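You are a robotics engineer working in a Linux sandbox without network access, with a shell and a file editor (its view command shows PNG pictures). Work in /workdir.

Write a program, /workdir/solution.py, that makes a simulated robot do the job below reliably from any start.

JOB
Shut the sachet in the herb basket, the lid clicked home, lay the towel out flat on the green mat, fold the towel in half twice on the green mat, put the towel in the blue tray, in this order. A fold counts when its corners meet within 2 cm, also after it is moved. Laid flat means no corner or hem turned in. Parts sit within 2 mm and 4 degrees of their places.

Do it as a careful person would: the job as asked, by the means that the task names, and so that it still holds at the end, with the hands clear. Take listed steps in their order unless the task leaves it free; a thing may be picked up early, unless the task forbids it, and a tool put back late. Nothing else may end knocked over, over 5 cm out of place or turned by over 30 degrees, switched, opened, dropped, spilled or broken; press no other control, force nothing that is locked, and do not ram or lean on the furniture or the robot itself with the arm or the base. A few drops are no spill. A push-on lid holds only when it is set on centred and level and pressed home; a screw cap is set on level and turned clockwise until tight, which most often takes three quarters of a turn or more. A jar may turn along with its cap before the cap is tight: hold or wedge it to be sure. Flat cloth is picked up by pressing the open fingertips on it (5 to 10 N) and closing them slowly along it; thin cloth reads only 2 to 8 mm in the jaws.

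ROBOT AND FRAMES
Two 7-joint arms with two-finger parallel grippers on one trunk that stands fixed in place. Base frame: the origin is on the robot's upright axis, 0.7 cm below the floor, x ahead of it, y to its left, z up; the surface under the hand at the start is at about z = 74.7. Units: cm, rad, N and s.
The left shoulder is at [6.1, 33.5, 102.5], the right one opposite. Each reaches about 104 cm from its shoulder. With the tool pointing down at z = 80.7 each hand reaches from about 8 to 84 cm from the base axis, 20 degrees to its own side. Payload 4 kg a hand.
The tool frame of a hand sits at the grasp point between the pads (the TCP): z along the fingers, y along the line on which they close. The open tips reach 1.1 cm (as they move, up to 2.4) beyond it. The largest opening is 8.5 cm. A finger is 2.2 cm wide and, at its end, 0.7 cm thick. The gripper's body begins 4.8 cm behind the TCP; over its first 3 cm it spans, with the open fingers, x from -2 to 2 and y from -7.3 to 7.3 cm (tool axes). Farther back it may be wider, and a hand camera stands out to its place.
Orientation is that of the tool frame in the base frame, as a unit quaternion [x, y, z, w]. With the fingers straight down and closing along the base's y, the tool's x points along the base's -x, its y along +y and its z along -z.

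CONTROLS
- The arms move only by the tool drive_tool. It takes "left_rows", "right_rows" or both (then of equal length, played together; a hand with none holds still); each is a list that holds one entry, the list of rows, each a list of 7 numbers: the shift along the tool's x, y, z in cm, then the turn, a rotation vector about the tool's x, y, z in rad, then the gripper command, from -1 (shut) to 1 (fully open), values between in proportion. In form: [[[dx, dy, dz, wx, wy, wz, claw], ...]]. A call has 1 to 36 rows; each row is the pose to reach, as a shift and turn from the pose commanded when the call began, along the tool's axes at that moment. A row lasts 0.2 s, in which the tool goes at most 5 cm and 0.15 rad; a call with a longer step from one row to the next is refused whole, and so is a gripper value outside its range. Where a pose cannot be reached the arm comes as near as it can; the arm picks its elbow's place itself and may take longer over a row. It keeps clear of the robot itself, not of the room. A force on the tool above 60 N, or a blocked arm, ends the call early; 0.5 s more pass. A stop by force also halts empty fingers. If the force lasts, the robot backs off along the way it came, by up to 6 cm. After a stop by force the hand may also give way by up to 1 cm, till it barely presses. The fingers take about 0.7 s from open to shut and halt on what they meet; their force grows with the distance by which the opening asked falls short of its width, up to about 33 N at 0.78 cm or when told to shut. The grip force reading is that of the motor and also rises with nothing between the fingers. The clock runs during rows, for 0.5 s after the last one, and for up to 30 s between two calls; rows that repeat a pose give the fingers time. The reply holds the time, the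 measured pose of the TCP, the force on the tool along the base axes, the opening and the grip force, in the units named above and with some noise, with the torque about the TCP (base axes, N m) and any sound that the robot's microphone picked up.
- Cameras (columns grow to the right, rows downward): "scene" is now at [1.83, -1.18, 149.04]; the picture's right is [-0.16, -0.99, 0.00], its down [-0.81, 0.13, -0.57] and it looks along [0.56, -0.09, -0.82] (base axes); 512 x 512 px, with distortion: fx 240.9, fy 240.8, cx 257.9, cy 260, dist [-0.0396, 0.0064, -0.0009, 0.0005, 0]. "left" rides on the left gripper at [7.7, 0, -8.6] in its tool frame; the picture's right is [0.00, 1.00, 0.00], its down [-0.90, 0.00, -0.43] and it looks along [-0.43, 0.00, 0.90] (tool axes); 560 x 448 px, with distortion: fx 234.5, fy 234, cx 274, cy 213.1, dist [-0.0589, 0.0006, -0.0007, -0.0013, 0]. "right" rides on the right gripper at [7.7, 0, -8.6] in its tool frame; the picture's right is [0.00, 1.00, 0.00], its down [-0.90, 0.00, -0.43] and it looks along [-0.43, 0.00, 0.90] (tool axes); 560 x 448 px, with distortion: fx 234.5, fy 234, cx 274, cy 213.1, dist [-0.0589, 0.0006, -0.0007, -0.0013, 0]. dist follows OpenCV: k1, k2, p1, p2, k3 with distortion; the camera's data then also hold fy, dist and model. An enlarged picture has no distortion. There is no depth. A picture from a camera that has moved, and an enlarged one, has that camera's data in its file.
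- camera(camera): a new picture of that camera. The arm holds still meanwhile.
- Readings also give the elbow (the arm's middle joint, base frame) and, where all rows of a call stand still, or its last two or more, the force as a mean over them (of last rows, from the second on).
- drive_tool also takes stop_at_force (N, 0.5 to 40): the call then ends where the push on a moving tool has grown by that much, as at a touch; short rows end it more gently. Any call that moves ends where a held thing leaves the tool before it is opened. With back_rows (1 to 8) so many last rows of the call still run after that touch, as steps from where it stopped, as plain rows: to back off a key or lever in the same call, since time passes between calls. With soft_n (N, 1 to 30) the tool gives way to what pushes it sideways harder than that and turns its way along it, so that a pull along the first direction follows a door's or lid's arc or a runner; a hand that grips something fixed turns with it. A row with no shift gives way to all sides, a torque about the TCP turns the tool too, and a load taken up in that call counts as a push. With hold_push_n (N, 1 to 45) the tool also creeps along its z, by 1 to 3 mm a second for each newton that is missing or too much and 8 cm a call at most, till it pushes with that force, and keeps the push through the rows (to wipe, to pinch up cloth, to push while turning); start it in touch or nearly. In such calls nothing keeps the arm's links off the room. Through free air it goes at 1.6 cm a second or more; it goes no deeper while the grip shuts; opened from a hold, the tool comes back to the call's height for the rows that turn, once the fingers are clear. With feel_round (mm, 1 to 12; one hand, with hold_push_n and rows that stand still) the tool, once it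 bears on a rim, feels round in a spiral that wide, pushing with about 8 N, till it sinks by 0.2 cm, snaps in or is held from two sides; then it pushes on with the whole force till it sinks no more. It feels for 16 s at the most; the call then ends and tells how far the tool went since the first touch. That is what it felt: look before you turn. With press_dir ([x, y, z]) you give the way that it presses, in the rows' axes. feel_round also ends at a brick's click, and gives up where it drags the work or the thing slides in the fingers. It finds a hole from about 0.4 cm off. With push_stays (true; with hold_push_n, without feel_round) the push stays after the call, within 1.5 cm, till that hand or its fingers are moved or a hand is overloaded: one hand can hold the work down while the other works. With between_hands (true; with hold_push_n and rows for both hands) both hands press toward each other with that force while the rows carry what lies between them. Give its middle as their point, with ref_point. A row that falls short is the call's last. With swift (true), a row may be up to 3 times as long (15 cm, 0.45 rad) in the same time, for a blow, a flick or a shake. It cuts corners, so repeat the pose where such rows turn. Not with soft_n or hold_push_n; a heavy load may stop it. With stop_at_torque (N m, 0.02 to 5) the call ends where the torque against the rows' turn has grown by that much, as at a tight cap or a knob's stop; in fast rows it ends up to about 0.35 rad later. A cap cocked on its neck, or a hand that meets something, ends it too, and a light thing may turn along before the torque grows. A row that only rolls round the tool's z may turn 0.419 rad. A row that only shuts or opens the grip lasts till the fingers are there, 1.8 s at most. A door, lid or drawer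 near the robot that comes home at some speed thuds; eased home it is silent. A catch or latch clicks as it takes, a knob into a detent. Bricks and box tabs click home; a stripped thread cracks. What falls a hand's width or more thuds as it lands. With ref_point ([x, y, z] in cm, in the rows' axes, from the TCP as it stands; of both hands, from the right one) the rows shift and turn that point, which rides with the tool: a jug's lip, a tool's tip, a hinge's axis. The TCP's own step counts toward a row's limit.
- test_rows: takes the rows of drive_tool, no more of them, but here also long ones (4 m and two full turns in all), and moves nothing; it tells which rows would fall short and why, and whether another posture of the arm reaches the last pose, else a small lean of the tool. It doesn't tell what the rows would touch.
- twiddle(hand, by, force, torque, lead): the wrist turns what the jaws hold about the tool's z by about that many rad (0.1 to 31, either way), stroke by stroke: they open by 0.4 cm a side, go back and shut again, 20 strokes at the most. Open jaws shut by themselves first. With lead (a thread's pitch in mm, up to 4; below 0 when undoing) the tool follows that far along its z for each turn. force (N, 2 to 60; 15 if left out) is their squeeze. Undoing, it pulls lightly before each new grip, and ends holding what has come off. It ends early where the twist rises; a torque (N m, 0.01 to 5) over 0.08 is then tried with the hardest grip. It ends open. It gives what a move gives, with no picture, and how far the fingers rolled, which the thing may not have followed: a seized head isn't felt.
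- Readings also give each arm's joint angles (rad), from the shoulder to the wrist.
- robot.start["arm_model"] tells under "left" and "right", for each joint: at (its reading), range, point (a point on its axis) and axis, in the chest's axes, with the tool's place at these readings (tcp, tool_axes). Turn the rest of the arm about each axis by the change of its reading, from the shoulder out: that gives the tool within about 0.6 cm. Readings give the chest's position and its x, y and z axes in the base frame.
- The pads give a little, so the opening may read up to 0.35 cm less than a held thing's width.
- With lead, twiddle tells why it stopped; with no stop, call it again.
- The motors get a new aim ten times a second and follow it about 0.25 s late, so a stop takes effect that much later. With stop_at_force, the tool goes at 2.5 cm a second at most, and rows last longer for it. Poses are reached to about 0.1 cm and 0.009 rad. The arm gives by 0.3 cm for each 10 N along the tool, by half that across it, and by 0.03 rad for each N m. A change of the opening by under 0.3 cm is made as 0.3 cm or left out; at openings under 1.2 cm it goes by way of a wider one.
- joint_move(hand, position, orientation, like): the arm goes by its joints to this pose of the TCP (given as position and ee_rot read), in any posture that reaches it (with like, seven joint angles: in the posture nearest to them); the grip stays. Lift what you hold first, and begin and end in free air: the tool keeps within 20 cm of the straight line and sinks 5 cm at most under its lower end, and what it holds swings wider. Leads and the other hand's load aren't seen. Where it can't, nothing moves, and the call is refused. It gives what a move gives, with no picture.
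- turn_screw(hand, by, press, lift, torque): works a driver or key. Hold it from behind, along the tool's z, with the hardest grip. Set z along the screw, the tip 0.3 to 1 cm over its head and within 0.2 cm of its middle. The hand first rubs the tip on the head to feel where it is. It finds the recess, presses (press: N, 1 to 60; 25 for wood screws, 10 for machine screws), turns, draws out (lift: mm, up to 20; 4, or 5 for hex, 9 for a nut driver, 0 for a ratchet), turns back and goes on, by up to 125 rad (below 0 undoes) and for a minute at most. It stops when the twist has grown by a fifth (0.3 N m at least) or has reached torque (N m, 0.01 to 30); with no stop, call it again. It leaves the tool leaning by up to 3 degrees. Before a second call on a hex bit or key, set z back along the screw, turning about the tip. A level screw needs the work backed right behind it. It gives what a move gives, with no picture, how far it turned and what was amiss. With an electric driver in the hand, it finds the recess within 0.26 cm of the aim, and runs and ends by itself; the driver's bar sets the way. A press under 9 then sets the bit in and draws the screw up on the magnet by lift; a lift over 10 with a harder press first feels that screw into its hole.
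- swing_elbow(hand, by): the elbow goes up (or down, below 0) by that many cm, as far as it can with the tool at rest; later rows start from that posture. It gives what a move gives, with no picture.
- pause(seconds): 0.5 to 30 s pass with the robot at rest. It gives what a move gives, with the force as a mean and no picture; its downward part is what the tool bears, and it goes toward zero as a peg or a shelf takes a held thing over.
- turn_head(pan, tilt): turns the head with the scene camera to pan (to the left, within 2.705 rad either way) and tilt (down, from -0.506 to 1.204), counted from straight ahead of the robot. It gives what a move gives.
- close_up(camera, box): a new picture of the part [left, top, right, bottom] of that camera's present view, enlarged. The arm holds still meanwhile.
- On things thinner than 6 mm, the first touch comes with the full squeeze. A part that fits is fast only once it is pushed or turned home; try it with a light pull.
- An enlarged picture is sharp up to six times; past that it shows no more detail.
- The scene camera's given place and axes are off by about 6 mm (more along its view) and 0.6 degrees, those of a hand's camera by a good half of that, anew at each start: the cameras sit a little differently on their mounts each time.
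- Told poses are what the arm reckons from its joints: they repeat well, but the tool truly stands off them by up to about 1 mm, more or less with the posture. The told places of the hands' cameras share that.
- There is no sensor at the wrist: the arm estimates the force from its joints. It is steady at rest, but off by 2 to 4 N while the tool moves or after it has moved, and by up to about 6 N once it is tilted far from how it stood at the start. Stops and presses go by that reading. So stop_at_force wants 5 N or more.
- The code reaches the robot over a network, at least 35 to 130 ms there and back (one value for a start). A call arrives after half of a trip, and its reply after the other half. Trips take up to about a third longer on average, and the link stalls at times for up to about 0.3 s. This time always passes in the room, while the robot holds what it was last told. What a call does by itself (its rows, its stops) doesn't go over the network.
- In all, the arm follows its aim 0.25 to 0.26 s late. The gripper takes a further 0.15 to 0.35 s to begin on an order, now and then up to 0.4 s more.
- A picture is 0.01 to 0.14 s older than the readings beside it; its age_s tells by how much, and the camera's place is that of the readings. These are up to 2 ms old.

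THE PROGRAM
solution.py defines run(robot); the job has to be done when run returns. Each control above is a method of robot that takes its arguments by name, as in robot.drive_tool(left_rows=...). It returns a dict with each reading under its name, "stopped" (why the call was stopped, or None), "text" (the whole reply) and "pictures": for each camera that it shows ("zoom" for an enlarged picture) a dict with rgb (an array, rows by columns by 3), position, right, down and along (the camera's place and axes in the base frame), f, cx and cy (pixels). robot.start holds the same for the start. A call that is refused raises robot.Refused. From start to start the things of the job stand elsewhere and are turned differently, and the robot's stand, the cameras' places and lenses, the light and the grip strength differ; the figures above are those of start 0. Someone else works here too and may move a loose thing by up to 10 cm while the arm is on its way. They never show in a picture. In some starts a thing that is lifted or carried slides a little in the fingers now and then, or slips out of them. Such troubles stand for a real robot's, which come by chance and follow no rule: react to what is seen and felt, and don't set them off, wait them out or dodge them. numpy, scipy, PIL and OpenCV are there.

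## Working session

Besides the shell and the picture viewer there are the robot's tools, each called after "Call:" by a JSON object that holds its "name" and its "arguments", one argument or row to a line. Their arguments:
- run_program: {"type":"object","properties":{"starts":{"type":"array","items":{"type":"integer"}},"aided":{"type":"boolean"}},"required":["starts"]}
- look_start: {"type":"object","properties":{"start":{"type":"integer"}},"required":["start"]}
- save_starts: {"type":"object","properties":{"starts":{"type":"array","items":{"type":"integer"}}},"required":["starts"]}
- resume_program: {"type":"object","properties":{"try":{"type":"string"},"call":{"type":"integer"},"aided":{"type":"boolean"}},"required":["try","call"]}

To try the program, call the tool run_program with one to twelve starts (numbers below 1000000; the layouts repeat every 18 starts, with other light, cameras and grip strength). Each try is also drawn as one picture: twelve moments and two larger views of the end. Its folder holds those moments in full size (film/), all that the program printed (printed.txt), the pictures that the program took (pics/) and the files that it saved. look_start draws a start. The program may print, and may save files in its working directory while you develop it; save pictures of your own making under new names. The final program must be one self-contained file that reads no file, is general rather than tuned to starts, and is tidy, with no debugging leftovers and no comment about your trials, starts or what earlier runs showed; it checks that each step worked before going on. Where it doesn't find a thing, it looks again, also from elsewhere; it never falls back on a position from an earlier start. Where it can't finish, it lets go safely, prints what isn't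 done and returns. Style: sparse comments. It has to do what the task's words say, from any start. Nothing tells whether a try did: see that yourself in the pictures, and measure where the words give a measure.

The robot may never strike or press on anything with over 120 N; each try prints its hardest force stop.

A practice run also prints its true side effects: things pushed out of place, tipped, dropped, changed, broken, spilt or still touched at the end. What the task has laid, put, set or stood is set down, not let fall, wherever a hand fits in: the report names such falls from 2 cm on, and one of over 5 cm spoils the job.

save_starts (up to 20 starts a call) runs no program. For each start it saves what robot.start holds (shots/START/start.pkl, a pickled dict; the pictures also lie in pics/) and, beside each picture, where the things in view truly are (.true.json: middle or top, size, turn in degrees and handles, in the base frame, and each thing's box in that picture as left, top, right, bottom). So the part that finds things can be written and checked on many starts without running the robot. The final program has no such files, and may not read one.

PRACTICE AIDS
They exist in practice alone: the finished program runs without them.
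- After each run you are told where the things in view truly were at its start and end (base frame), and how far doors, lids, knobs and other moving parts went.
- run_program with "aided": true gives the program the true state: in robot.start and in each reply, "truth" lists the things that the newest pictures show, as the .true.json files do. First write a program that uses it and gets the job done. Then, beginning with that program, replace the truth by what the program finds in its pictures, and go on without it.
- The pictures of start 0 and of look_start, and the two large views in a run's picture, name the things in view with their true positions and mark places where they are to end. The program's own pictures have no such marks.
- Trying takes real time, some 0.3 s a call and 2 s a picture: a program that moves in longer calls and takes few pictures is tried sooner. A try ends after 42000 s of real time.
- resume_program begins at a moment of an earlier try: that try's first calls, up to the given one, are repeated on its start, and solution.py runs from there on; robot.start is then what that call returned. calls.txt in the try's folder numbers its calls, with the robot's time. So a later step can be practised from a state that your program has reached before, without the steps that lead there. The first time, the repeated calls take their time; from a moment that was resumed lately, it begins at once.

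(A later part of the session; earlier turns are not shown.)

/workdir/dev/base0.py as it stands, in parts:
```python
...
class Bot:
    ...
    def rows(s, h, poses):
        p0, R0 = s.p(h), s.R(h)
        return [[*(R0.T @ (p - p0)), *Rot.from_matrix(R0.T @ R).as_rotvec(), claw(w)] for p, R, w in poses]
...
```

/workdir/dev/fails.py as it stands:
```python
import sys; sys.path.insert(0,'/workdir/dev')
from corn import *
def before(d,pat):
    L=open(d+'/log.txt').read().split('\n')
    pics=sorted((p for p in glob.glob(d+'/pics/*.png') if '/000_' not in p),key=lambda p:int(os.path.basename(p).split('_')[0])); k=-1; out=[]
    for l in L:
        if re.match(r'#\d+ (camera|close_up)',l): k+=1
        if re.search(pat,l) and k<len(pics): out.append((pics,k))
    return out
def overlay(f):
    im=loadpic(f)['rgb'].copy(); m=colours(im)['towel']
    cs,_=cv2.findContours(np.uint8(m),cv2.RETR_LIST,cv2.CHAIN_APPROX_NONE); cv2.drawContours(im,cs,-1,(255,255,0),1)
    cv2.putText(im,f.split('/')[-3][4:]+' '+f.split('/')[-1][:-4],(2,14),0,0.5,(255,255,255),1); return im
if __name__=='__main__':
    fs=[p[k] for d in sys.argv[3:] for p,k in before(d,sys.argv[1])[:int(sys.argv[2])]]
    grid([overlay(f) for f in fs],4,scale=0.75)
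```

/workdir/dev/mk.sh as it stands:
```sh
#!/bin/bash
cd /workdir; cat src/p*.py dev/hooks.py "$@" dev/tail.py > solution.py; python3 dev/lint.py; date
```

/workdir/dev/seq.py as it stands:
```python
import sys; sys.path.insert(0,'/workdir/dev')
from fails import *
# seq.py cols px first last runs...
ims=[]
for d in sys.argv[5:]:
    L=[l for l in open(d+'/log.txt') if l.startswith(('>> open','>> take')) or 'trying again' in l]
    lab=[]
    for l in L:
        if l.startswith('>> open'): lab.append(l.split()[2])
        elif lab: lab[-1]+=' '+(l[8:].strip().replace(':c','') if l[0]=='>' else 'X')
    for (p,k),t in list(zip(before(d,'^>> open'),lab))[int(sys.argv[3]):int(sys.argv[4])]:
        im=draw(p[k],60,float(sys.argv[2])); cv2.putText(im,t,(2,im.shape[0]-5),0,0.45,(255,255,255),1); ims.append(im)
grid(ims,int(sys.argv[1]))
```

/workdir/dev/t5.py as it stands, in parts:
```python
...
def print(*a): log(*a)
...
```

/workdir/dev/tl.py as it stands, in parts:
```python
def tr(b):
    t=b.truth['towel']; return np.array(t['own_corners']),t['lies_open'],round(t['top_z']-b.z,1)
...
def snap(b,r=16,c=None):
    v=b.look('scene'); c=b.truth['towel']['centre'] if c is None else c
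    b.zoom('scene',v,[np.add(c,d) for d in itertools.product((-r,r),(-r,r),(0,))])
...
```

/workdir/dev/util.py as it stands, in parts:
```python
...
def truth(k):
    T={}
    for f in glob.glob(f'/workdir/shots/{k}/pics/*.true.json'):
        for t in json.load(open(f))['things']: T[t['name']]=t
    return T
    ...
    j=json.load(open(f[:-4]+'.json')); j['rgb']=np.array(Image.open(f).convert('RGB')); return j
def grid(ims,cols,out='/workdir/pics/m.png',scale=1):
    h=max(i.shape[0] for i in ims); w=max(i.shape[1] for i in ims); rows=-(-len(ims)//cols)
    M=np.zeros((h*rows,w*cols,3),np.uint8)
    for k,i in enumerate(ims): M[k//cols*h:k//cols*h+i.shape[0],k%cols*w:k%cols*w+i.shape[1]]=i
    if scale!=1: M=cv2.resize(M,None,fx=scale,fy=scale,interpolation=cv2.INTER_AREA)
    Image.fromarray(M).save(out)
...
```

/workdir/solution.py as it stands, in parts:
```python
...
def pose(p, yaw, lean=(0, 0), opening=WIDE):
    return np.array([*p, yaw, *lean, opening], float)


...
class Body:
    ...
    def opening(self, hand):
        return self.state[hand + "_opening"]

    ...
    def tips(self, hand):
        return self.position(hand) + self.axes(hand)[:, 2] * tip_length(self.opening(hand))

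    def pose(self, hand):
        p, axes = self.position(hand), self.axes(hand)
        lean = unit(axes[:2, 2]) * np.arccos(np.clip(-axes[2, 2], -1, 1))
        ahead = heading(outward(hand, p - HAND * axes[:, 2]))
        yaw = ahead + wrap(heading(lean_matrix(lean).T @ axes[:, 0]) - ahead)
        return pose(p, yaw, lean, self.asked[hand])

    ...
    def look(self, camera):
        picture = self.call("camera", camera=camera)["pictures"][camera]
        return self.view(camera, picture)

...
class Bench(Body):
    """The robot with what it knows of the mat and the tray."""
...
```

Call:
{"name": "run_program", "arguments": {
  "starts": [36,37,38,39,40,41,42,43,44,45,46,47]
}}

```text
start 36: the program ran to its end; ended at 564 s after 265 calls; force stops 0; side effects: none; picture: runs/054_start36/film.png
truly, at the start (base frame, cm): herb sachet middle [60.9, -36.9, 75.3], turned -93.0 degrees; basket lid middle [61.1, -29.1, 75.0], turned -93.0 degrees; towel middle [52.4, 12.3, 75.7], its own corners [[62.6, 17.8, 76.3], [58.8, 6.2, 73.6], [58.5, 8.3, 74.2], [40.7, 23.3, 73.6]], 26% lying open; green mat top [67.2, -9.8, 73.3], turned -93.0 degrees; return tray top [48.0, -36.0, 73.7], turned -93.0 degrees; blue tray middle [48.0, -36.0, 75.0], turned -93.0 degrees; herb basket middle [60.8, -44.3, 75.9], turned -93.0 degrees
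truly, at the end (base frame, cm): basket lid middle [61.1, -44.3, 78.6], turned -92.0 degrees; towel middle [44.6, -33.5, 75.0], its own corners [[54.5, -41.3, 74.0], [54.2, -40.8, 75.1], [51.3, -40.0, 74.0], [53.6, -39.9, 74.0]], 26% lying open; green mat top [67.2, -9.8, 73.3], turned -93.0 degrees; return tray top [48.0, -36.0, 73.7], turned -93.0 degrees; blue tray middle [48.0, -36.0, 75.0], turned -93.0 degrees; herb basket middle [61.1, -44.3, 75.9], turned -92.0 degrees
the towel doesn't lie flat yet; trying again

start 37: the program ran to its end; ended at 336 s after 165 calls; force stops 0; side effects: none; picture: runs/054_start37/film.png
truly, at the start (base frame, cm): herb sachet middle [33.9, -28.2, 76.0], turned 101.0 degrees; basket lid middle [35.7, -35.8, 75.7], turned 101.0 degrees; towel middle [43.0, 25.1, 76.1], its own corners [[53.8, 22.5, 74.4], [47.9, 16.4, 74.3], [45.1, 18.1, 75.8], [43.7, 36.5, 74.3]], 27% lying open; green mat top [61.9, -2.5, 74.0], turned -92.0 degrees; return tray top [46.7, -25.9, 74.4], turned 101.0 degrees; herb basket middle [32.3, -21.0, 76.6], turned 101.0 degrees; blue tray middle [46.7, -25.9, 75.7], turned 101.0 degrees
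truly, at the end (base frame, cm): basket lid middle [32.4, -20.9, 79.3], turned 101.0 degrees; towel middle [50.0, -26.9, 75.6], its own corners [[39.5, -22.2, 76.5], [39.2, -21.8, 75.7], [39.4, -21.9, 75.1], [40.0, -22.1, 74.6]], 26% lying open; green mat top [61.9, -2.5, 74.0], turned -92.0 degrees; return tray top [46.7, -25.9, 74.4], turned 101.0 degrees; herb basket middle [32.4, -20.9, 76.6], turned 101.0 degrees; blue tray middle [46.7, -25.9, 75.7], turned 101.0 degrees; pump head middle [54.6, -80.0, 80.8], turned -92.0 degrees

start 38: the program ran to its end; ended at 404 s after 201 calls; force stops 0; side effects: none; picture: runs/054_start38/film.png
truly, at the start (base frame, cm): herb sachet middle [55.7, -39.2, 75.6], turned -91.0 degrees; basket lid middle [55.6, -31.4, 75.4], turned -91.0 degrees; towel middle [41.4, 19.9, 75.8], its own corners [[53.0, 18.3, 74.0], [46.6, 11.0, 73.9], [43.9, 13.1, 76.4], [40.5, 34.1, 73.9]], 27% lying open; green mat top [61.2, -12.0, 73.6], turned -91.0 degrees; return tray top [42.7, -38.6, 74.0], turned -91.0 degrees; blue tray middle [42.7, -38.6, 75.4], turned -91.0 degrees; herb basket middle [55.7, -46.6, 76.2], turned -91.0 degrees
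truly, at the end (base frame, cm): basket lid middle [55.8, -46.6, 79.0], turned -92.0 degrees; towel middle [40.1, -37.0, 75.2], its own corners [[50.2, -42.6, 76.1], [50.4, -42.8, 74.8], [50.5, -42.4, 74.3], [48.7, -43.5, 74.3]], 26% lying open; green mat top [61.2, -12.0, 73.6], turned -91.0 degrees; return tray top [42.7, -38.7, 74.0], turned -91.0 degrees; blue tray middle [42.7, -38.7, 75.4], turned -91.0 degrees; herb basket middle [55.8, -46.6, 76.2], turned -91.0 degrees
the towel isn't in the fingers; trying again

start 39: the program ran to its end; ended at 697 s after 334 calls; force stops 0; side effects: none; picture: runs/054_start39/film.png
truly, at the start (base frame, cm): herb sachet middle [73.7, -30.9, 75.6], turned -76.0 degrees; basket lid middle [71.6, -23.4, 75.3], turned -76.0 degrees; towel middle [51.8, 21.3, 75.7], its own corners [[63.2, 22.2, 73.9], [58.4, 14.3, 73.9], [55.8, 15.3, 75.5], [49.5, 33.4, 73.8]], 27% lying open; green mat top [71.9, -3.2, 73.6], turned -76.0 degrees; return tray top [61.0, -33.8, 74.0], turned -76.0 degrees; blue tray middle [61.0, -33.8, 75.3], turned -76.0 degrees; herb basket middle [75.7, -38.0, 76.2], turned -76.0 degrees
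truly, at the end (base frame, cm): basket lid middle [76.0, -38.1, 78.9], turned -72.0 degrees; towel middle [57.5, -30.7, 75.2], its own corners [[46.5, -27.4, 75.6], [46.4, -26.9, 76.3], [47.0, -26.7, 74.3], [46.1, -27.3, 74.5]], 26% lying open; green mat top [71.9, -3.2, 73.6], turned -76.0 degrees; return tray top [61.0, -33.8, 74.0], turned -76.0 degrees; blue tray middle [61.0, -33.8, 75.3], turned -76.0 degrees
the towel doesn't lie flat yet; trying again
the towel isn't folded evenly; trying again
the towel isn't folded evenly; trying again
the towel isn't folded evenly; trying again

start 40: the program ran to its end; ended at 6474 s after 2959 calls; force stops 0; side effects: none; picture: runs/054_start40/film.png
truly, at the start (base frame, cm): herb sachet middle [60.4, -33.5, 75.4], turned -103.0 degrees; basket lid middle [62.0, -25.9, 75.2], turned -103.0 degrees; towel middle [59.0, 21.9, 75.7], its own corners [[70.1, 23.7, 75.8], [65.2, 14.4, 73.7], [65.2, 15.7, 74.3], [53.0, 33.9, 73.7]], 25% lying open; green mat top [71.5, -8.1, 73.4], turned -103.0 degrees; return tray top [47.8, -30.3, 73.8], turned -103.0 degrees; blue tray middle [47.8, -30.3, 75.2], turned -103.0 degrees; herb basket middle [58.9, -40.8, 76.0], turned -103.0 degrees
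truly, at the end (base frame, cm): basket lid middle [59.6, -40.8, 78.8], turned -102.0 degrees; towel middle [56.3, 8.4, 73.8], its own corners [[37.9, -7.7, 73.8], [66.7, -13.9, 74.1], [74.4, 25.0, 73.8], [45.8, 30.5, 73.8]], 100% lying open; green mat top [71.5, -8.1, 73.4], turned -103.0 degrees; return tray top [47.8, -30.3, 73.8], turned -103.0 degrees; blue tray middle [47.8, -30.3, 75.2], turned -103.0 degrees; herb basket middle [59.6, -40.8, 76.0], turned -100.0 degrees; knurled nut middle [50.7, -78.8, 82.5], turned -103.0 degrees; pump head middle [49.7, -82.9, 80.2], turned -103.0 degrees
the sachet isn't in the fingers; trying again
the towel doesn't lie flat yet; trying again
a move ended early: stopped in row 23 (left hand): the held thing left the tool; the commanded pose is now the measured one; trying again
the towel doesn't lie flat yet; trying again
the towel doesn't lie flat yet; trying again
the towel doesn't lie flat yet; trying again
the towel doesn't lie flat yet; trying again
the towel doesn't lie flat yet; trying again
the towel isn't in the fingers; trying again
the towel doesn't lie flat yet; trying again
the towel doesn't lie flat yet; trying again
the towel doesn't lie flat yet; trying again
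the towel doesn't lie flat yet; trying again
the towel doesn't lie flat yet; trying again
the towel doesn't lie flat yet; trying again
the towel doesn't lie flat yet; trying again
the towel doesn't lie flat yet; trying again
the towel doesn't lie flat yet; trying again
the towel doesn't lie flat yet; trying again
the towel doesn't lie flat yet; trying again
the towel doesn't lie flat yet; trying again
the towel doesn't lie flat yet; trying again
the towel doesn't lie flat yet; trying again
the towel doesn't lie flat yet; trying again
Not done (the towel doesn't lie flat yet): fold the towel and put it in the tray

start 41: the program ran to its end; ended at 324 s after 172 calls; force stops 0; side effects: none; picture: runs/054_start41/film.png
truly, at the start (base frame, cm): herb sachet middle [65.0, -36.1, 75.1], turned -7.0 degrees; basket lid middle [57.3, -35.3, 74.9], turned -7.0 degrees; towel middle [41.6, 4.1, 75.4], its own corners [[51.3, 8.1, 74.1], [48.9, -1.1, 73.4], [48.0, 0.7, 76.2], [35.2, 16.4, 73.8]], 24% lying open; green mat top [70.6, -17.7, 73.1], turned -76.0 degrees; return tray top [63.2, -48.9, 73.5], turned -7.0 degrees; blue tray middle [63.2, -48.9, 74.9], turned -7.0 degrees; herb basket middle [72.4, -36.8, 75.7], turned -7.0 degrees
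truly, at the end (base frame, cm): basket lid middle [72.7, -36.7, 78.5], turned -7.0 degrees; towel middle [59.2, -50.7, 75.2], its own corners [[53.3, -56.0, 73.8], [63.2, -52.4, 73.8], [50.9, -59.8, 75.0], [50.6, -59.9, 73.8]], 25% lying open; green mat top [70.6, -17.7, 73.1], turned -76.0 degrees; return tray top [63.2, -48.9, 73.5], turned -7.0 degrees; blue tray middle [63.2, -48.9, 74.9], turned -7.0 degrees

start 42: the program ran to its end; ended at 403 s after 193 calls; force stops 0; side effects: none; picture: runs/054_start42/film.png
truly, at the start (base frame, cm): herb sachet middle [46.9, -44.9, 75.0], turned 143.0 degrees; basket lid middle [53.3, -49.4, 74.8], turned 143.0 degrees; towel middle [44.7, 14.6, 75.2], its own corners [[56.0, 16.6, 73.4], [50.7, 7.1, 73.3], [49.8, 9.5, 76.4], [41.0, 28.4, 73.3]], 27% lying open; green mat top [67.0, -8.7, 73.0], turned -84.0 degrees; return tray top [54.8, -34.6, 73.4], turned 143.0 degrees; herb basket middle [40.8, -40.6, 75.6], turned 143.0 degrees; blue tray middle [54.8, -34.6, 74.8], turned 143.0 degrees
truly, at the end (base frame, cm): basket lid middle [41.3, -40.6, 78.4], turned 143.0 degrees; towel middle [58.1, -33.1, 74.6], its own corners [[47.9, -37.3, 76.2], [46.7, -38.1, 74.6], [47.3, -37.4, 74.2], [47.6, -37.2, 73.7]], 27% lying open; green mat top [67.0, -8.7, 73.0], turned -84.0 degrees; return tray top [54.9, -34.6, 73.4], turned 144.0 degrees; herb basket middle [41.3, -40.6, 75.6], turned 142.0 degrees; blue tray middle [54.9, -34.6, 74.8], turned 144.0 degrees

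start 43: the program ran to its end; ended at 335 s after 168 calls; force stops 0; side effects: none; picture: runs/054_start43/film.png
truly, at the start (base frame, cm): herb sachet middle [67.3, -38.3, 76.2], turned -97.0 degrees; basket lid middle [68.0, -30.5, 75.9], turned -97.0 degrees; towel middle [52.1, 21.5, 76.4], its own corners [[63.2, 23.1, 74.5], [58.0, 14.1, 74.5], [57.4, 16.6, 79.1], [47.1, 34.4, 74.4]], 26% lying open; green mat top [67.0, -8.7, 74.2], turned -85.0 degrees; return tray top [54.4, -36.5, 74.6], turned -97.0 degrees; blue tray middle [54.4, -36.5, 75.9], turned -97.0 degrees; herb basket middle [66.6, -45.7, 76.8], turned -97.0 degrees
truly, at the end (base frame, cm): basket lid middle [67.2, -45.9, 79.5], turned -96.0 degrees; towel middle [51.2, -34.0, 75.8], its own corners [[59.8, -42.0, 76.6], [60.9, -42.3, 74.8], [59.9, -41.1, 74.9], [57.6, -40.4, 74.8]], 27% lying open; green mat top [67.0, -8.7, 74.2], turned -85.0 degrees; return tray top [54.4, -36.5, 74.6], turned -97.0 degrees; blue tray middle [54.4, -36.5, 75.9], turned -97.0 degrees; herb basket middle [67.2, -45.9, 76.8], turned -93.0 degrees

start 44: the program ran to its end; ended at 391 s after 198 calls; force stops 0; side effects: none; picture: runs/054_start44/film.png
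truly, at the start (base frame, cm): herb sachet middle [67.6, -42.3, 76.9], turned -80.0 degrees; basket lid middle [66.0, -34.7, 76.7], turned -80.0 degrees; towel middle [49.1, 15.5, 77.0], its own corners [[60.3, 15.7, 75.7], [55.6, 8.0, 75.2], [52.5, 8.4, 77.7], [45.9, 29.6, 75.2]], 27% lying open; green mat top [67.6, -14.5, 74.9], turned -80.0 degrees; return tray top [54.8, -44.3, 75.3], turned -80.0 degrees; blue tray middle [54.8, -44.3, 76.7], turned -80.0 degrees; herb basket middle [69.2, -49.5, 77.5], turned -80.0 degrees
truly, at the end (base frame, cm): basket lid middle [69.4, -49.7, 80.3], turned -79.0 degrees; towel middle [51.2, -41.0, 76.5], its own corners [[40.8, -36.7, 77.8], [39.7, -36.2, 76.2], [40.4, -37.0, 76.0], [41.2, -36.8, 75.6]], 26% lying open; green mat top [67.6, -14.5, 74.9], turned -80.0 degrees; return tray top [54.8, -44.4, 75.3], turned -80.0 degrees; blue tray middle [54.8, -44.4, 76.7], turned -80.0 degrees

start 45: the program ran to its end; ended at 440 s after 226 calls; force stops 0; side effects: none; picture: runs/054_start45/film.png
truly, at the start (base frame, cm): herb sachet middle [56.3, -37.8, 75.7], turned -93.0 degrees; basket lid middle [56.5, -30.0, 75.5], turned -93.0 degrees; towel middle [41.2, 14.7, 76.0], its own corners [[52.4, 13.2, 74.0], [46.4, 6.3, 74.0], [44.7, 8.3, 76.2], [40.6, 27.6, 74.0]], 26% lying open; green mat top [62.9, -10.9, 73.7], turned -93.0 degrees; return tray top [43.3, -36.7, 74.1], turned -93.0 degrees; blue tray middle [43.3, -36.7, 75.5], turned -93.0 degrees; herb basket middle [56.0, -45.2, 76.3], turned -93.0 degrees
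truly, at the end (base frame, cm): basket lid middle [56.1, -45.2, 79.1], turned -93.0 degrees; towel middle [39.8, -34.3, 75.3], its own corners [[48.8, -40.1, 74.9], [48.7, -40.7, 74.4], [48.9, -41.4, 76.1], [49.7, -41.8, 74.6]], 27% lying open; green mat top [62.9, -10.9, 73.7], turned -93.0 degrees; return tray top [43.3, -36.7, 74.1], turned -93.0 degrees; blue tray middle [43.3, -36.7, 75.5], turned -93.0 degrees; herb basket middle [56.1, -45.2, 76.3], turned -93.0 degrees
a move ended early: stopped in row 4 (right hand): the held thing left the tool; the commanded pose is now the measured one; trying again

start 46: the program ran to its end; ended at 302 s after 161 calls; force stops 0; side effects: none; picture: runs/054_start46/film.png
truly, at the start (base frame, cm): herb sachet middle [68.1, -17.1, 75.3], turned -79.0 degrees; basket lid middle [66.4, -9.5, 75.1], turned -79.0 degrees; towel middle [49.7, 31.7, 75.6], its own corners [[61.1, 35.8, 73.6], [57.0, 25.4, 73.6], [54.9, 27.5, 75.4], [44.2, 45.5, 73.6]], 26% lying open; green mat top [67.7, 10.6, 73.3], turned -79.0 degrees; return tray top [55.3, -19.4, 73.7], turned -79.0 degrees; blue tray middle [55.3, -19.4, 75.1], turned -79.0 degrees; herb basket middle [69.8, -24.3, 75.9], turned -79.0 degrees
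truly, at the end (base frame, cm): basket lid middle [70.1, -24.2, 78.7], turned -73.0 degrees; towel middle [52.3, -16.6, 75.0], its own corners [[41.7, -13.2, 74.4], [42.0, -12.1, 74.0], [41.7, -12.0, 75.6], [41.5, -11.2, 74.5]], 26% lying open; green mat top [67.7, 10.6, 73.3], turned -79.0 degrees; return tray top [55.3, -19.4, 73.7], turned -79.0 degrees
the lid isn't in the fingers; trying again

start 47: the program ran to its end; ended at 579 s after 266 calls; force stops 0; side effects: none; picture: runs/054_start47/film.png
truly, at the start (base frame, cm): herb sachet middle [51.7, -45.1, 76.4], turned -167.0 degrees; basket lid middle [59.3, -43.2, 76.2], turned -167.0 degrees; towel middle [46.3, 14.5, 76.7], its own corners [[56.4, 17.2, 76.6], [52.5, 8.0, 74.7], [53.3, 10.6, 75.6], [37.1, 27.1, 74.7]], 24% lying open; green mat top [61.7, -6.3, 74.4], turned -86.0 degrees; return tray top [49.1, -32.3, 74.8], turned -167.0 degrees; blue tray middle [49.1, -32.3, 76.2], turned -167.0 degrees; herb basket middle [44.5, -46.9, 77.0], turned -167.0 degrees
truly, at the end (base frame, cm): basket lid middle [44.8, -47.0, 79.8], turned -166.0 degrees; towel middle [50.4, -28.7, 76.0], its own corners [[46.8, -39.8, 75.4], [46.2, -38.9, 75.1], [45.8, -38.9, 77.1], [45.5, -39.8, 75.8]], 27% lying open; green mat top [61.7, -6.3, 74.4], turned -86.0 degrees; return tray top [49.1, -32.3, 74.8], turned -167.0 degrees; herb basket middle [44.8, -47.0, 77.0], turned -165.0 degrees; blue tray middle [49.1, -32.3, 76.2], turned -167.0 degrees
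the towel doesn't lie flat yet; trying again
```

```bash
cd /workdir; for s in 36 41 43; do echo == $s; tail -32 runs/054_start$s/calls.txt | cut -c1-220; done; ls runs/054_start41/film runs/054_start41/pics | tail -50 | tr '\n' ' '
```

```text
== 36
234 501.9 s drive_tool
235 503.3 s drive_tool
236 507.5 s drive_tool
237 508.9 s drive_tool
238 510.5 s drive_tool
239 515.5 s drive_tool
240 515.6 s camera
241 515.8 s close_up
242 515.9 s camera
243 518.5 s drive_tool
244 518.6 s camera
245 521.6 s drive_tool
246 521.7 s camera
247 524.3 s drive_tool
248 525.6 s drive_tool
249 528.0 s drive_tool
250 531.0 s drive_tool
251 532.0 s drive_tool
252 535.0 s drive_tool
253 535.1 s camera
254 536.7 s drive_tool
255 539.2 s drive_tool
256 542.2 s drive_tool
257 543.9 s drive_tool
258 546.6 s drive_tool
259 552.8 s drive_tool
260 555.6 s drive_tool
261 556.6 s drive_tool
262 560.5 s drive_tool
263 564.2 s joint_move
264 564.3 s camera
265 564.4 s close_up
== 41
141 263.8 s drive_tool
142 266.4 s drive_tool
143 268.0 s drive_tool
144 272.2 s drive_tool
145 273.7 s drive_tool
146 275.3 s drive_tool
147 280.3 s drive_tool
148 280.3 s camera
149 280.4 s close_up
150 280.6 s camera
151 282.8 s drive_tool
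152 282.9 s camera
153 287.1 s drive_tool
154 287.2 s camera
155 288.6 s drive_tool
156 289.8 s drive_tool
157 292.1 s drive_tool
158 295.1 s drive_tool
159 296.1 s drive_tool
160 299.1 s drive_tool
161 299.2 s camera
162 300.7 s drive_tool
163 302.7 s drive_tool
164 305.7 s drive_tool
165 307.3 s drive_tool
166 309.9 s drive_tool
167 315.8 s drive_tool
168 318.6 s drive_tool
169 320.3 s drive_tool
170 323.6 s drive_tool
171 323.6 s camera
172 323.8 s close_up
== 43
137 274.0 s drive_tool
138 276.6 s drive_tool
139 278.1 s drive_tool
140 282.2 s drive_tool
141 283.6 s drive_tool
142 285.2 s drive_tool
143 289.9 s drive_tool
144 289.9 s camera
145 290.0 s close_up
146 290.1 s camera
147 292.6 s drive_tool
148 292.7 s camera
149 296.4 s drive_tool
150 296.5 s camera
151 298.0 s drive_tool
152 299.2 s drive_tool
153 301.5 s drive_tool
154 304.5 s drive_tool
155 306.2 s drive_tool
156 309.3 s drive_tool
157 309.3 s camera
158 310.8 s drive_tool
159 313.3 s drive_tool
160 316.2 s drive_tool
161 318.2 s drive_tool
162 320.9 s drive_tool
163 327.0 s drive_tool
164 329.8 s drive_tool
165 330.9 s drive_tool
166 335.1 s drive_tool
167 335.2 s camera
168 335.3 s close_up
107_zoom.json 107_zoom.png 109_left.json 109_left.png 110_right.json 110_right.png 124_scene.json 124_scene.png 125_zoom.json 125_zoom.png 127_left.json 127_left.png 128_right.json 128_right.png 141_scene.json 141_scene.png 142_zoom.json 142_zoom.png 144_left.json 144_left.png 145_right.json 145_right.png 147_left.json 147_left.png 148_right.json 148_right.png 161_scene.json 161_scene.png 162_zoom.json 162_zoom.png 164_left.json 164_left.png 165_right.json 165_right.png 176_scene.json 176_scene.png 177_zoom.json 177_zoom.png 178_scene.json 178_scene.png 180_right.json 180_right.png 182_right.json 182_right.png 190_right.json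 190_right.png 201_scene.json 201_scene.png 202_zoom.json 202_zoom.png 
```

View /workdir/runs/054_start41/film.png

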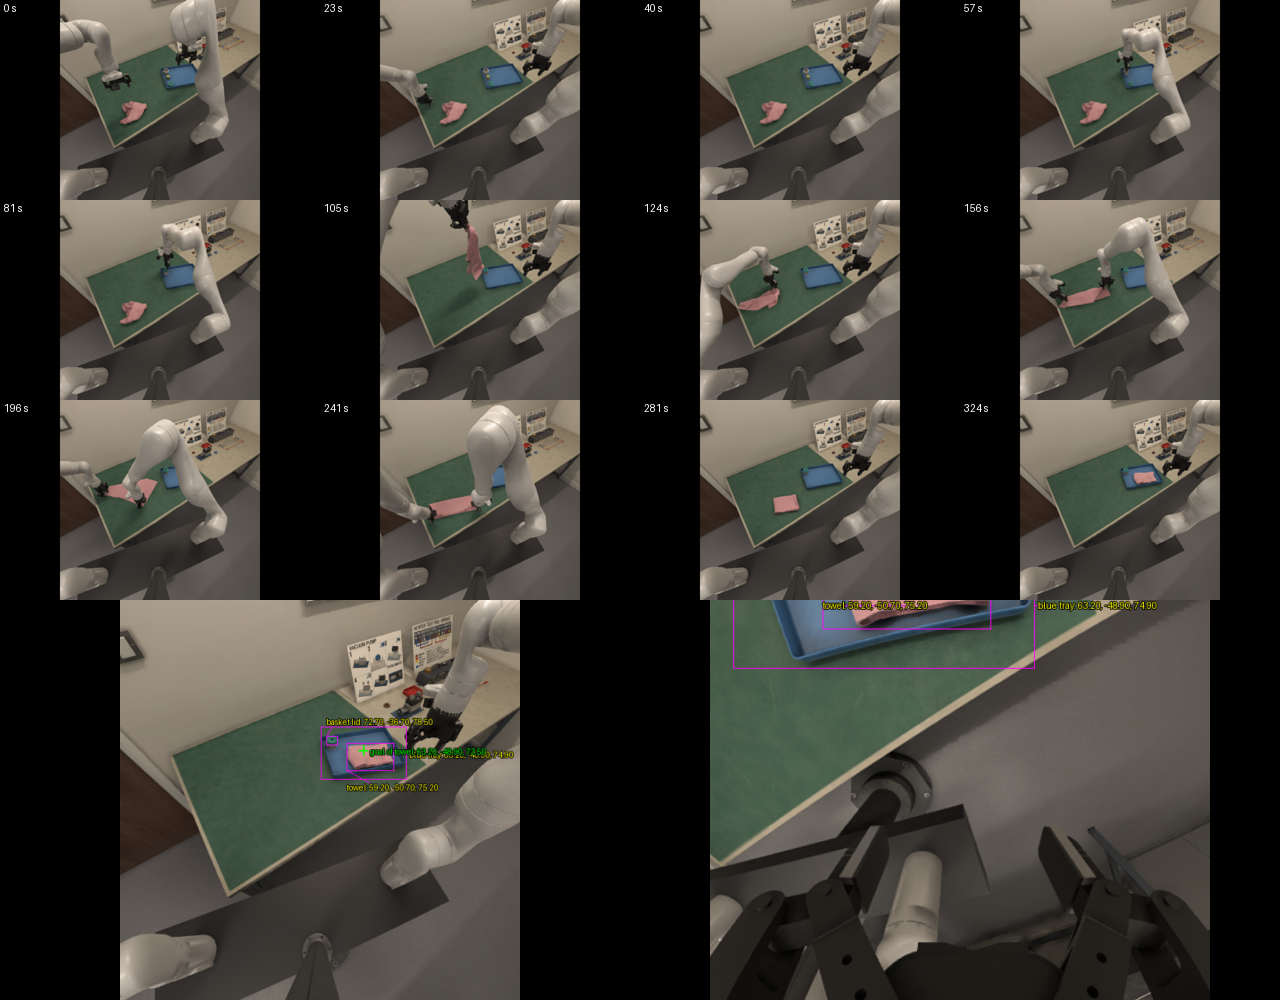

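```bash
cd /workdir && cat > dev/last.py <<'E'
import glob,cv2,numpy as np,os,sys
run=sys.argv[1]; idx=[int(k) for k in sys.argv[2].split(',')]; rows=[]
for s in sys.argv[3:]:
    fs=sorted(glob.glob(f'runs/{run}_start{s}/pics/*.png'),key=lambda p:int(os.path.basename(p).split('_')[0]))
    ims=[]
    for k in idx:
        im=cv2.imread(fs[k])
        if im.shape[1]==560: im=im[:270,130:430]
        im=cv2.resize(im,(400,380)); cv2.putText(im,s+' '+os.path.basename(fs[k]),(2,16),0,0.5,(255,255,255),1); ims.append(im)
    rows.append(np.hstack(ims))
cv2.imwrite('pics/m.png',np.vstack(rows))
E
python3 dev/last.py 054 -10,-8,-4,-3,-1 36 38 41 43
```

```text
(no output)
```

View /workdir/pics/m.png

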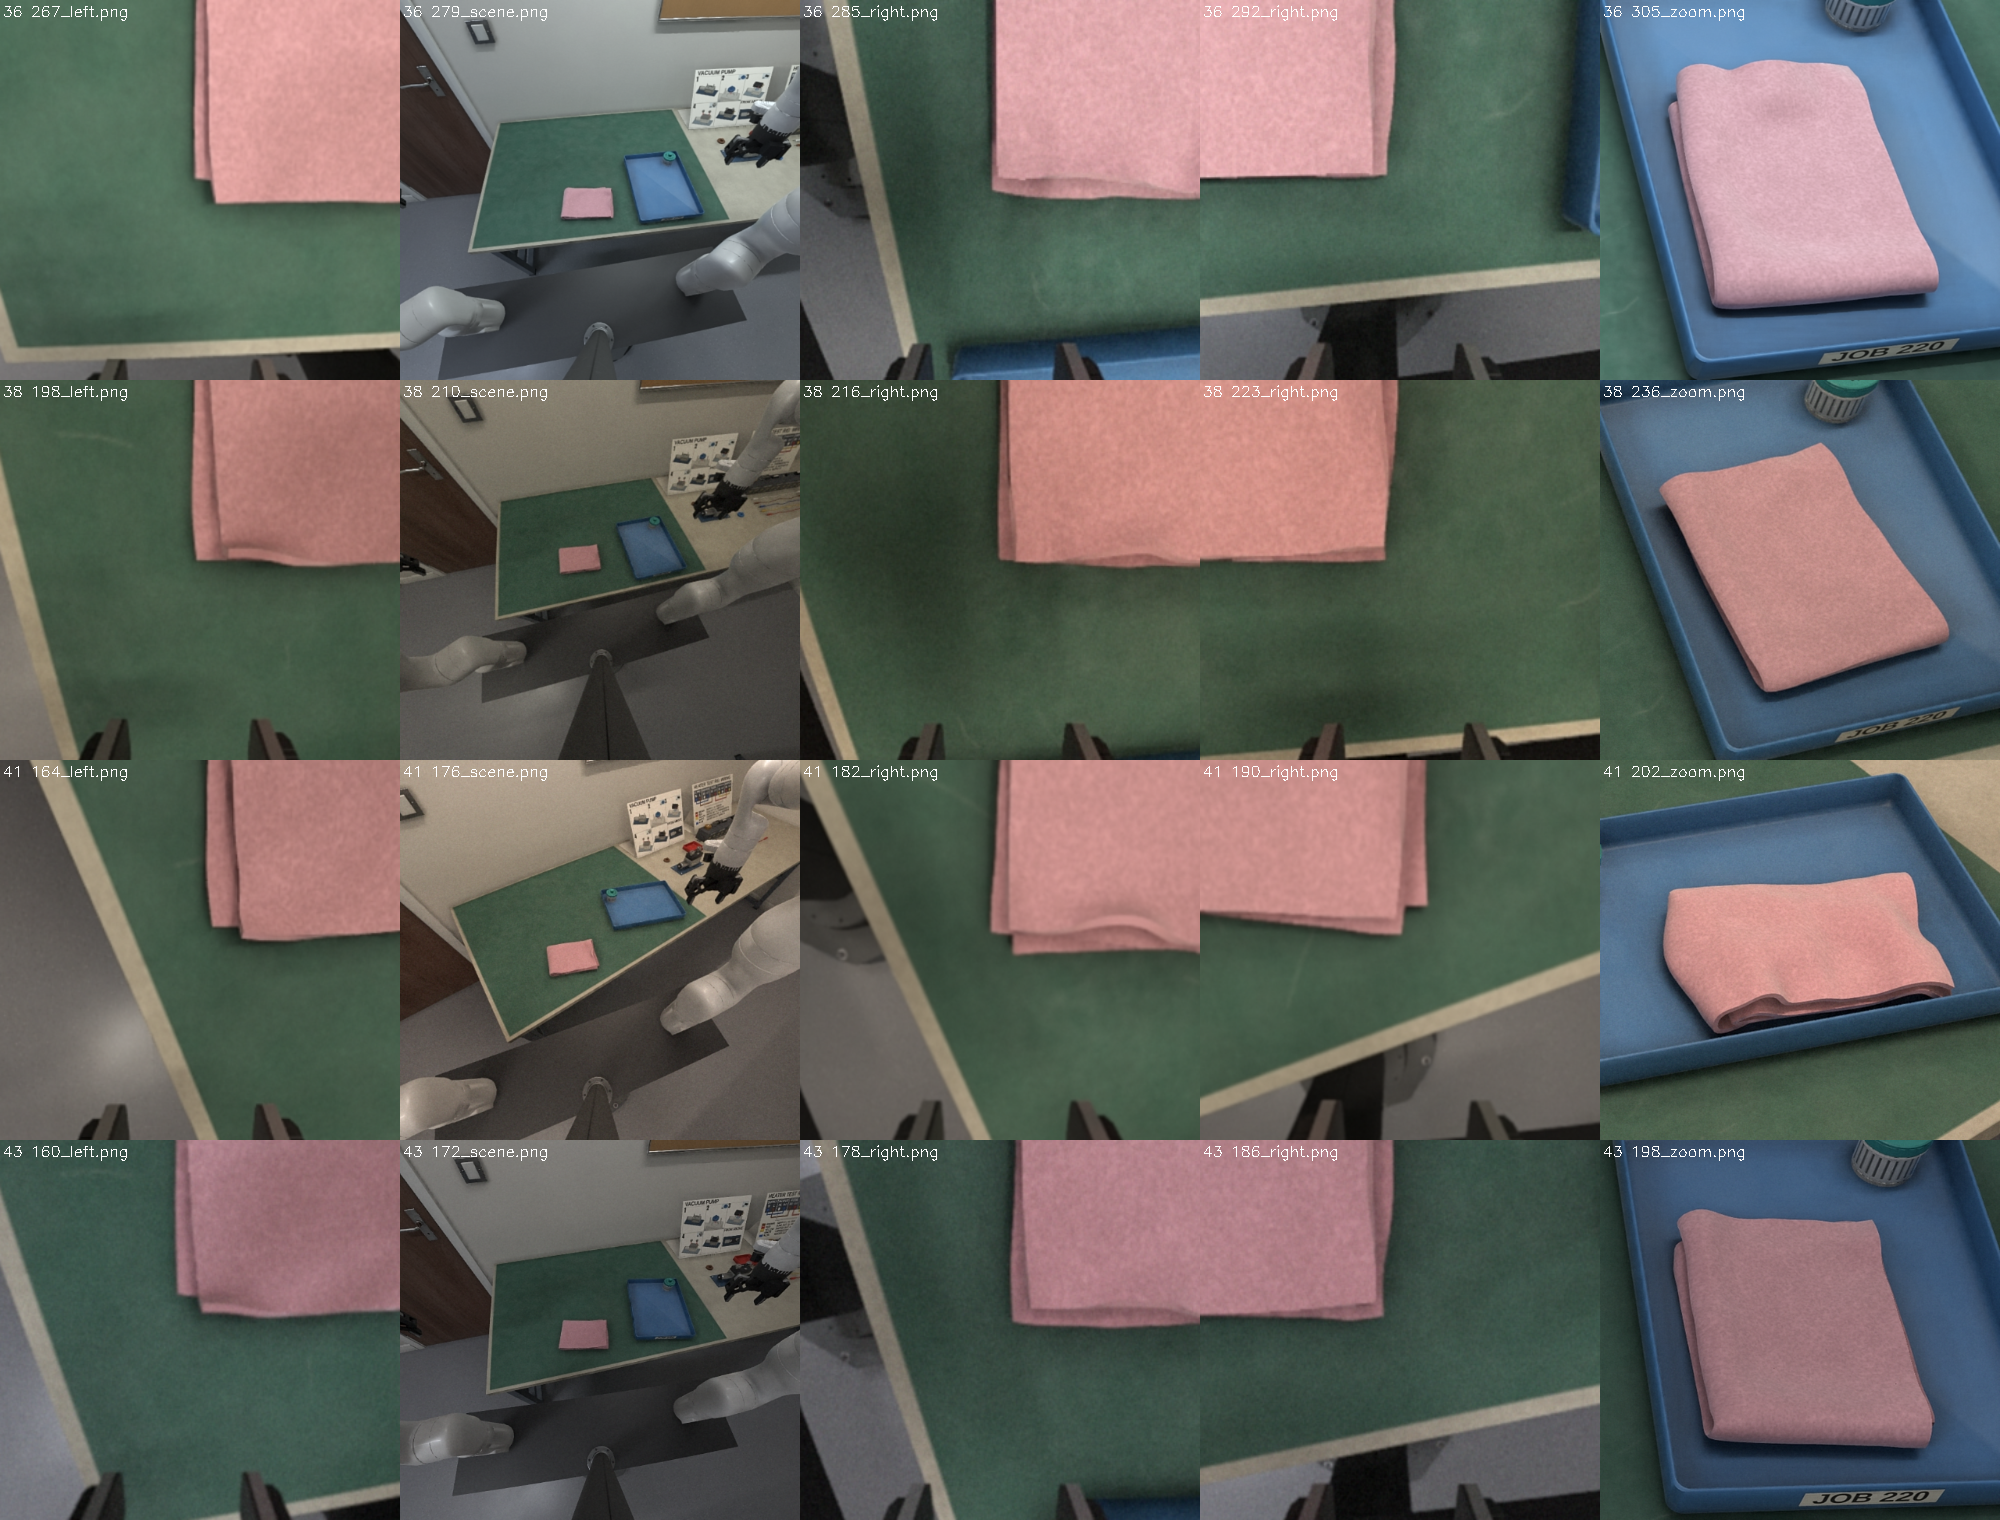

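```bash
cd /workdir && cp solution.py dev/final_v1.py && cat dev/corn.py | head -40; cat > dev/t7.py <<'E'
def run(robot):
    b=Bench(robot); b.look('scene'); b.z=b.truth['green mat']['top'][2]
    print(b.opening('right'),b.state['right_gripper_force'],b.tips('right'),b.pose('right'),b.z); print(tr(b))
    snap(b,9,b.tips('right')); b.look('right')
E
dev/mk.sh dev/tl.py dev/t7.py; python3 dev/seq.py 8 240 0 48 runs/054_start40
```

```text
import sys; sys.path.insert(0,'/workdir/dev')
from util import *
import re,ast
g=lib(); globals().update({k:v for k,v in g.items() if k[0]!='_'})
def runlog(f):
    d=os.path.dirname(os.path.dirname(f)); L=open(d+'/log.txt').read()
    return d,L
def truth_for(f):
    d,L=runlog(f)
    pics=sorted((p for p in glob.glob(d+'/pics/*.png') if '/000_' not in p),key=lambda p:int(os.path.basename(p).split('_')[0]))
    lines=[l for l in L.split('\n') if re.match(r'#\d+ (camera|close_up)',l)]
    l=lines[pics.index(f)]
    z=float(re.search(r'^z ([\d.]+)',L,re.M).group(1))
    return z,(np.array(ast.literal_eval(l[l.index('('):])[0]) if '(' in l else None)
BIG=np.array([[10,-70],[110,-70],[110,70],[10,70.]])
def draw(f,span=56,px=6,h=0.4,at_=None):
    z,C=truth_for(f); v=View(loadpic(f))
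    o=find_towel(v,z+h,BIG)
    c=(o.min(0)+o.max(0))/2 if at_ is None else at_
    n=int(span*px); u=(np.arange(n)-n/2)/px
    G=np.stack([c[0]-u[:,None]+0*u,c[1]-u[None]+0*u[:,None],np.full((n,n),z+h)],-1)
    im=v.sample(G).copy()
    P=lambda p:(int(round((c[1]-p[1])*px+n/2)),int(round((c[0]-p[0])*px+n/2)))
    cv2.polylines(im,[np.array([P(p) for p in o])],True,(255,255,255),1)
    for k in corners_of(o):
        cv2.line(im,P(k.place),P(k.place+k.inward*2),(0,0,255),1)
        cv2.putText(im,f'{k.flaw:.1f}',P(k.place-k.inward*2.5+[-0.5,1.5]),0,0.4,(255,255,0),1)
    if C is not None:
        for p in C: cv2.circle(im,P(v.on_plane(v.project(p),z+h)),3,(0,255,255),1)
    cv2.putText(im,f.split('/')[-3][4:]+' '+f.split('/')[-1][:3],(2,10),0,0.4,(255,255,255),1)
    return im
if __name__=='__main__':
    grid([draw(f,float(sys.argv[2]),float(sys.argv[3])) for f in sys.argv[4:]],int(sys.argv[1]))
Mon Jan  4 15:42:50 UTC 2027Traceback (most recent call last):
  File "/workdir/dev/seq.py", line 6, in <module>
    L=[l for l in open(d+'/log.txt') if l.startswith(('>> open','>> take')) or 'trying again' in l]
                  ~~~~^^^^^^^^^^^^^^
FileNotFoundError: [Errno 2] No such file or directory: 'runs/054_start40/log.txt'
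```

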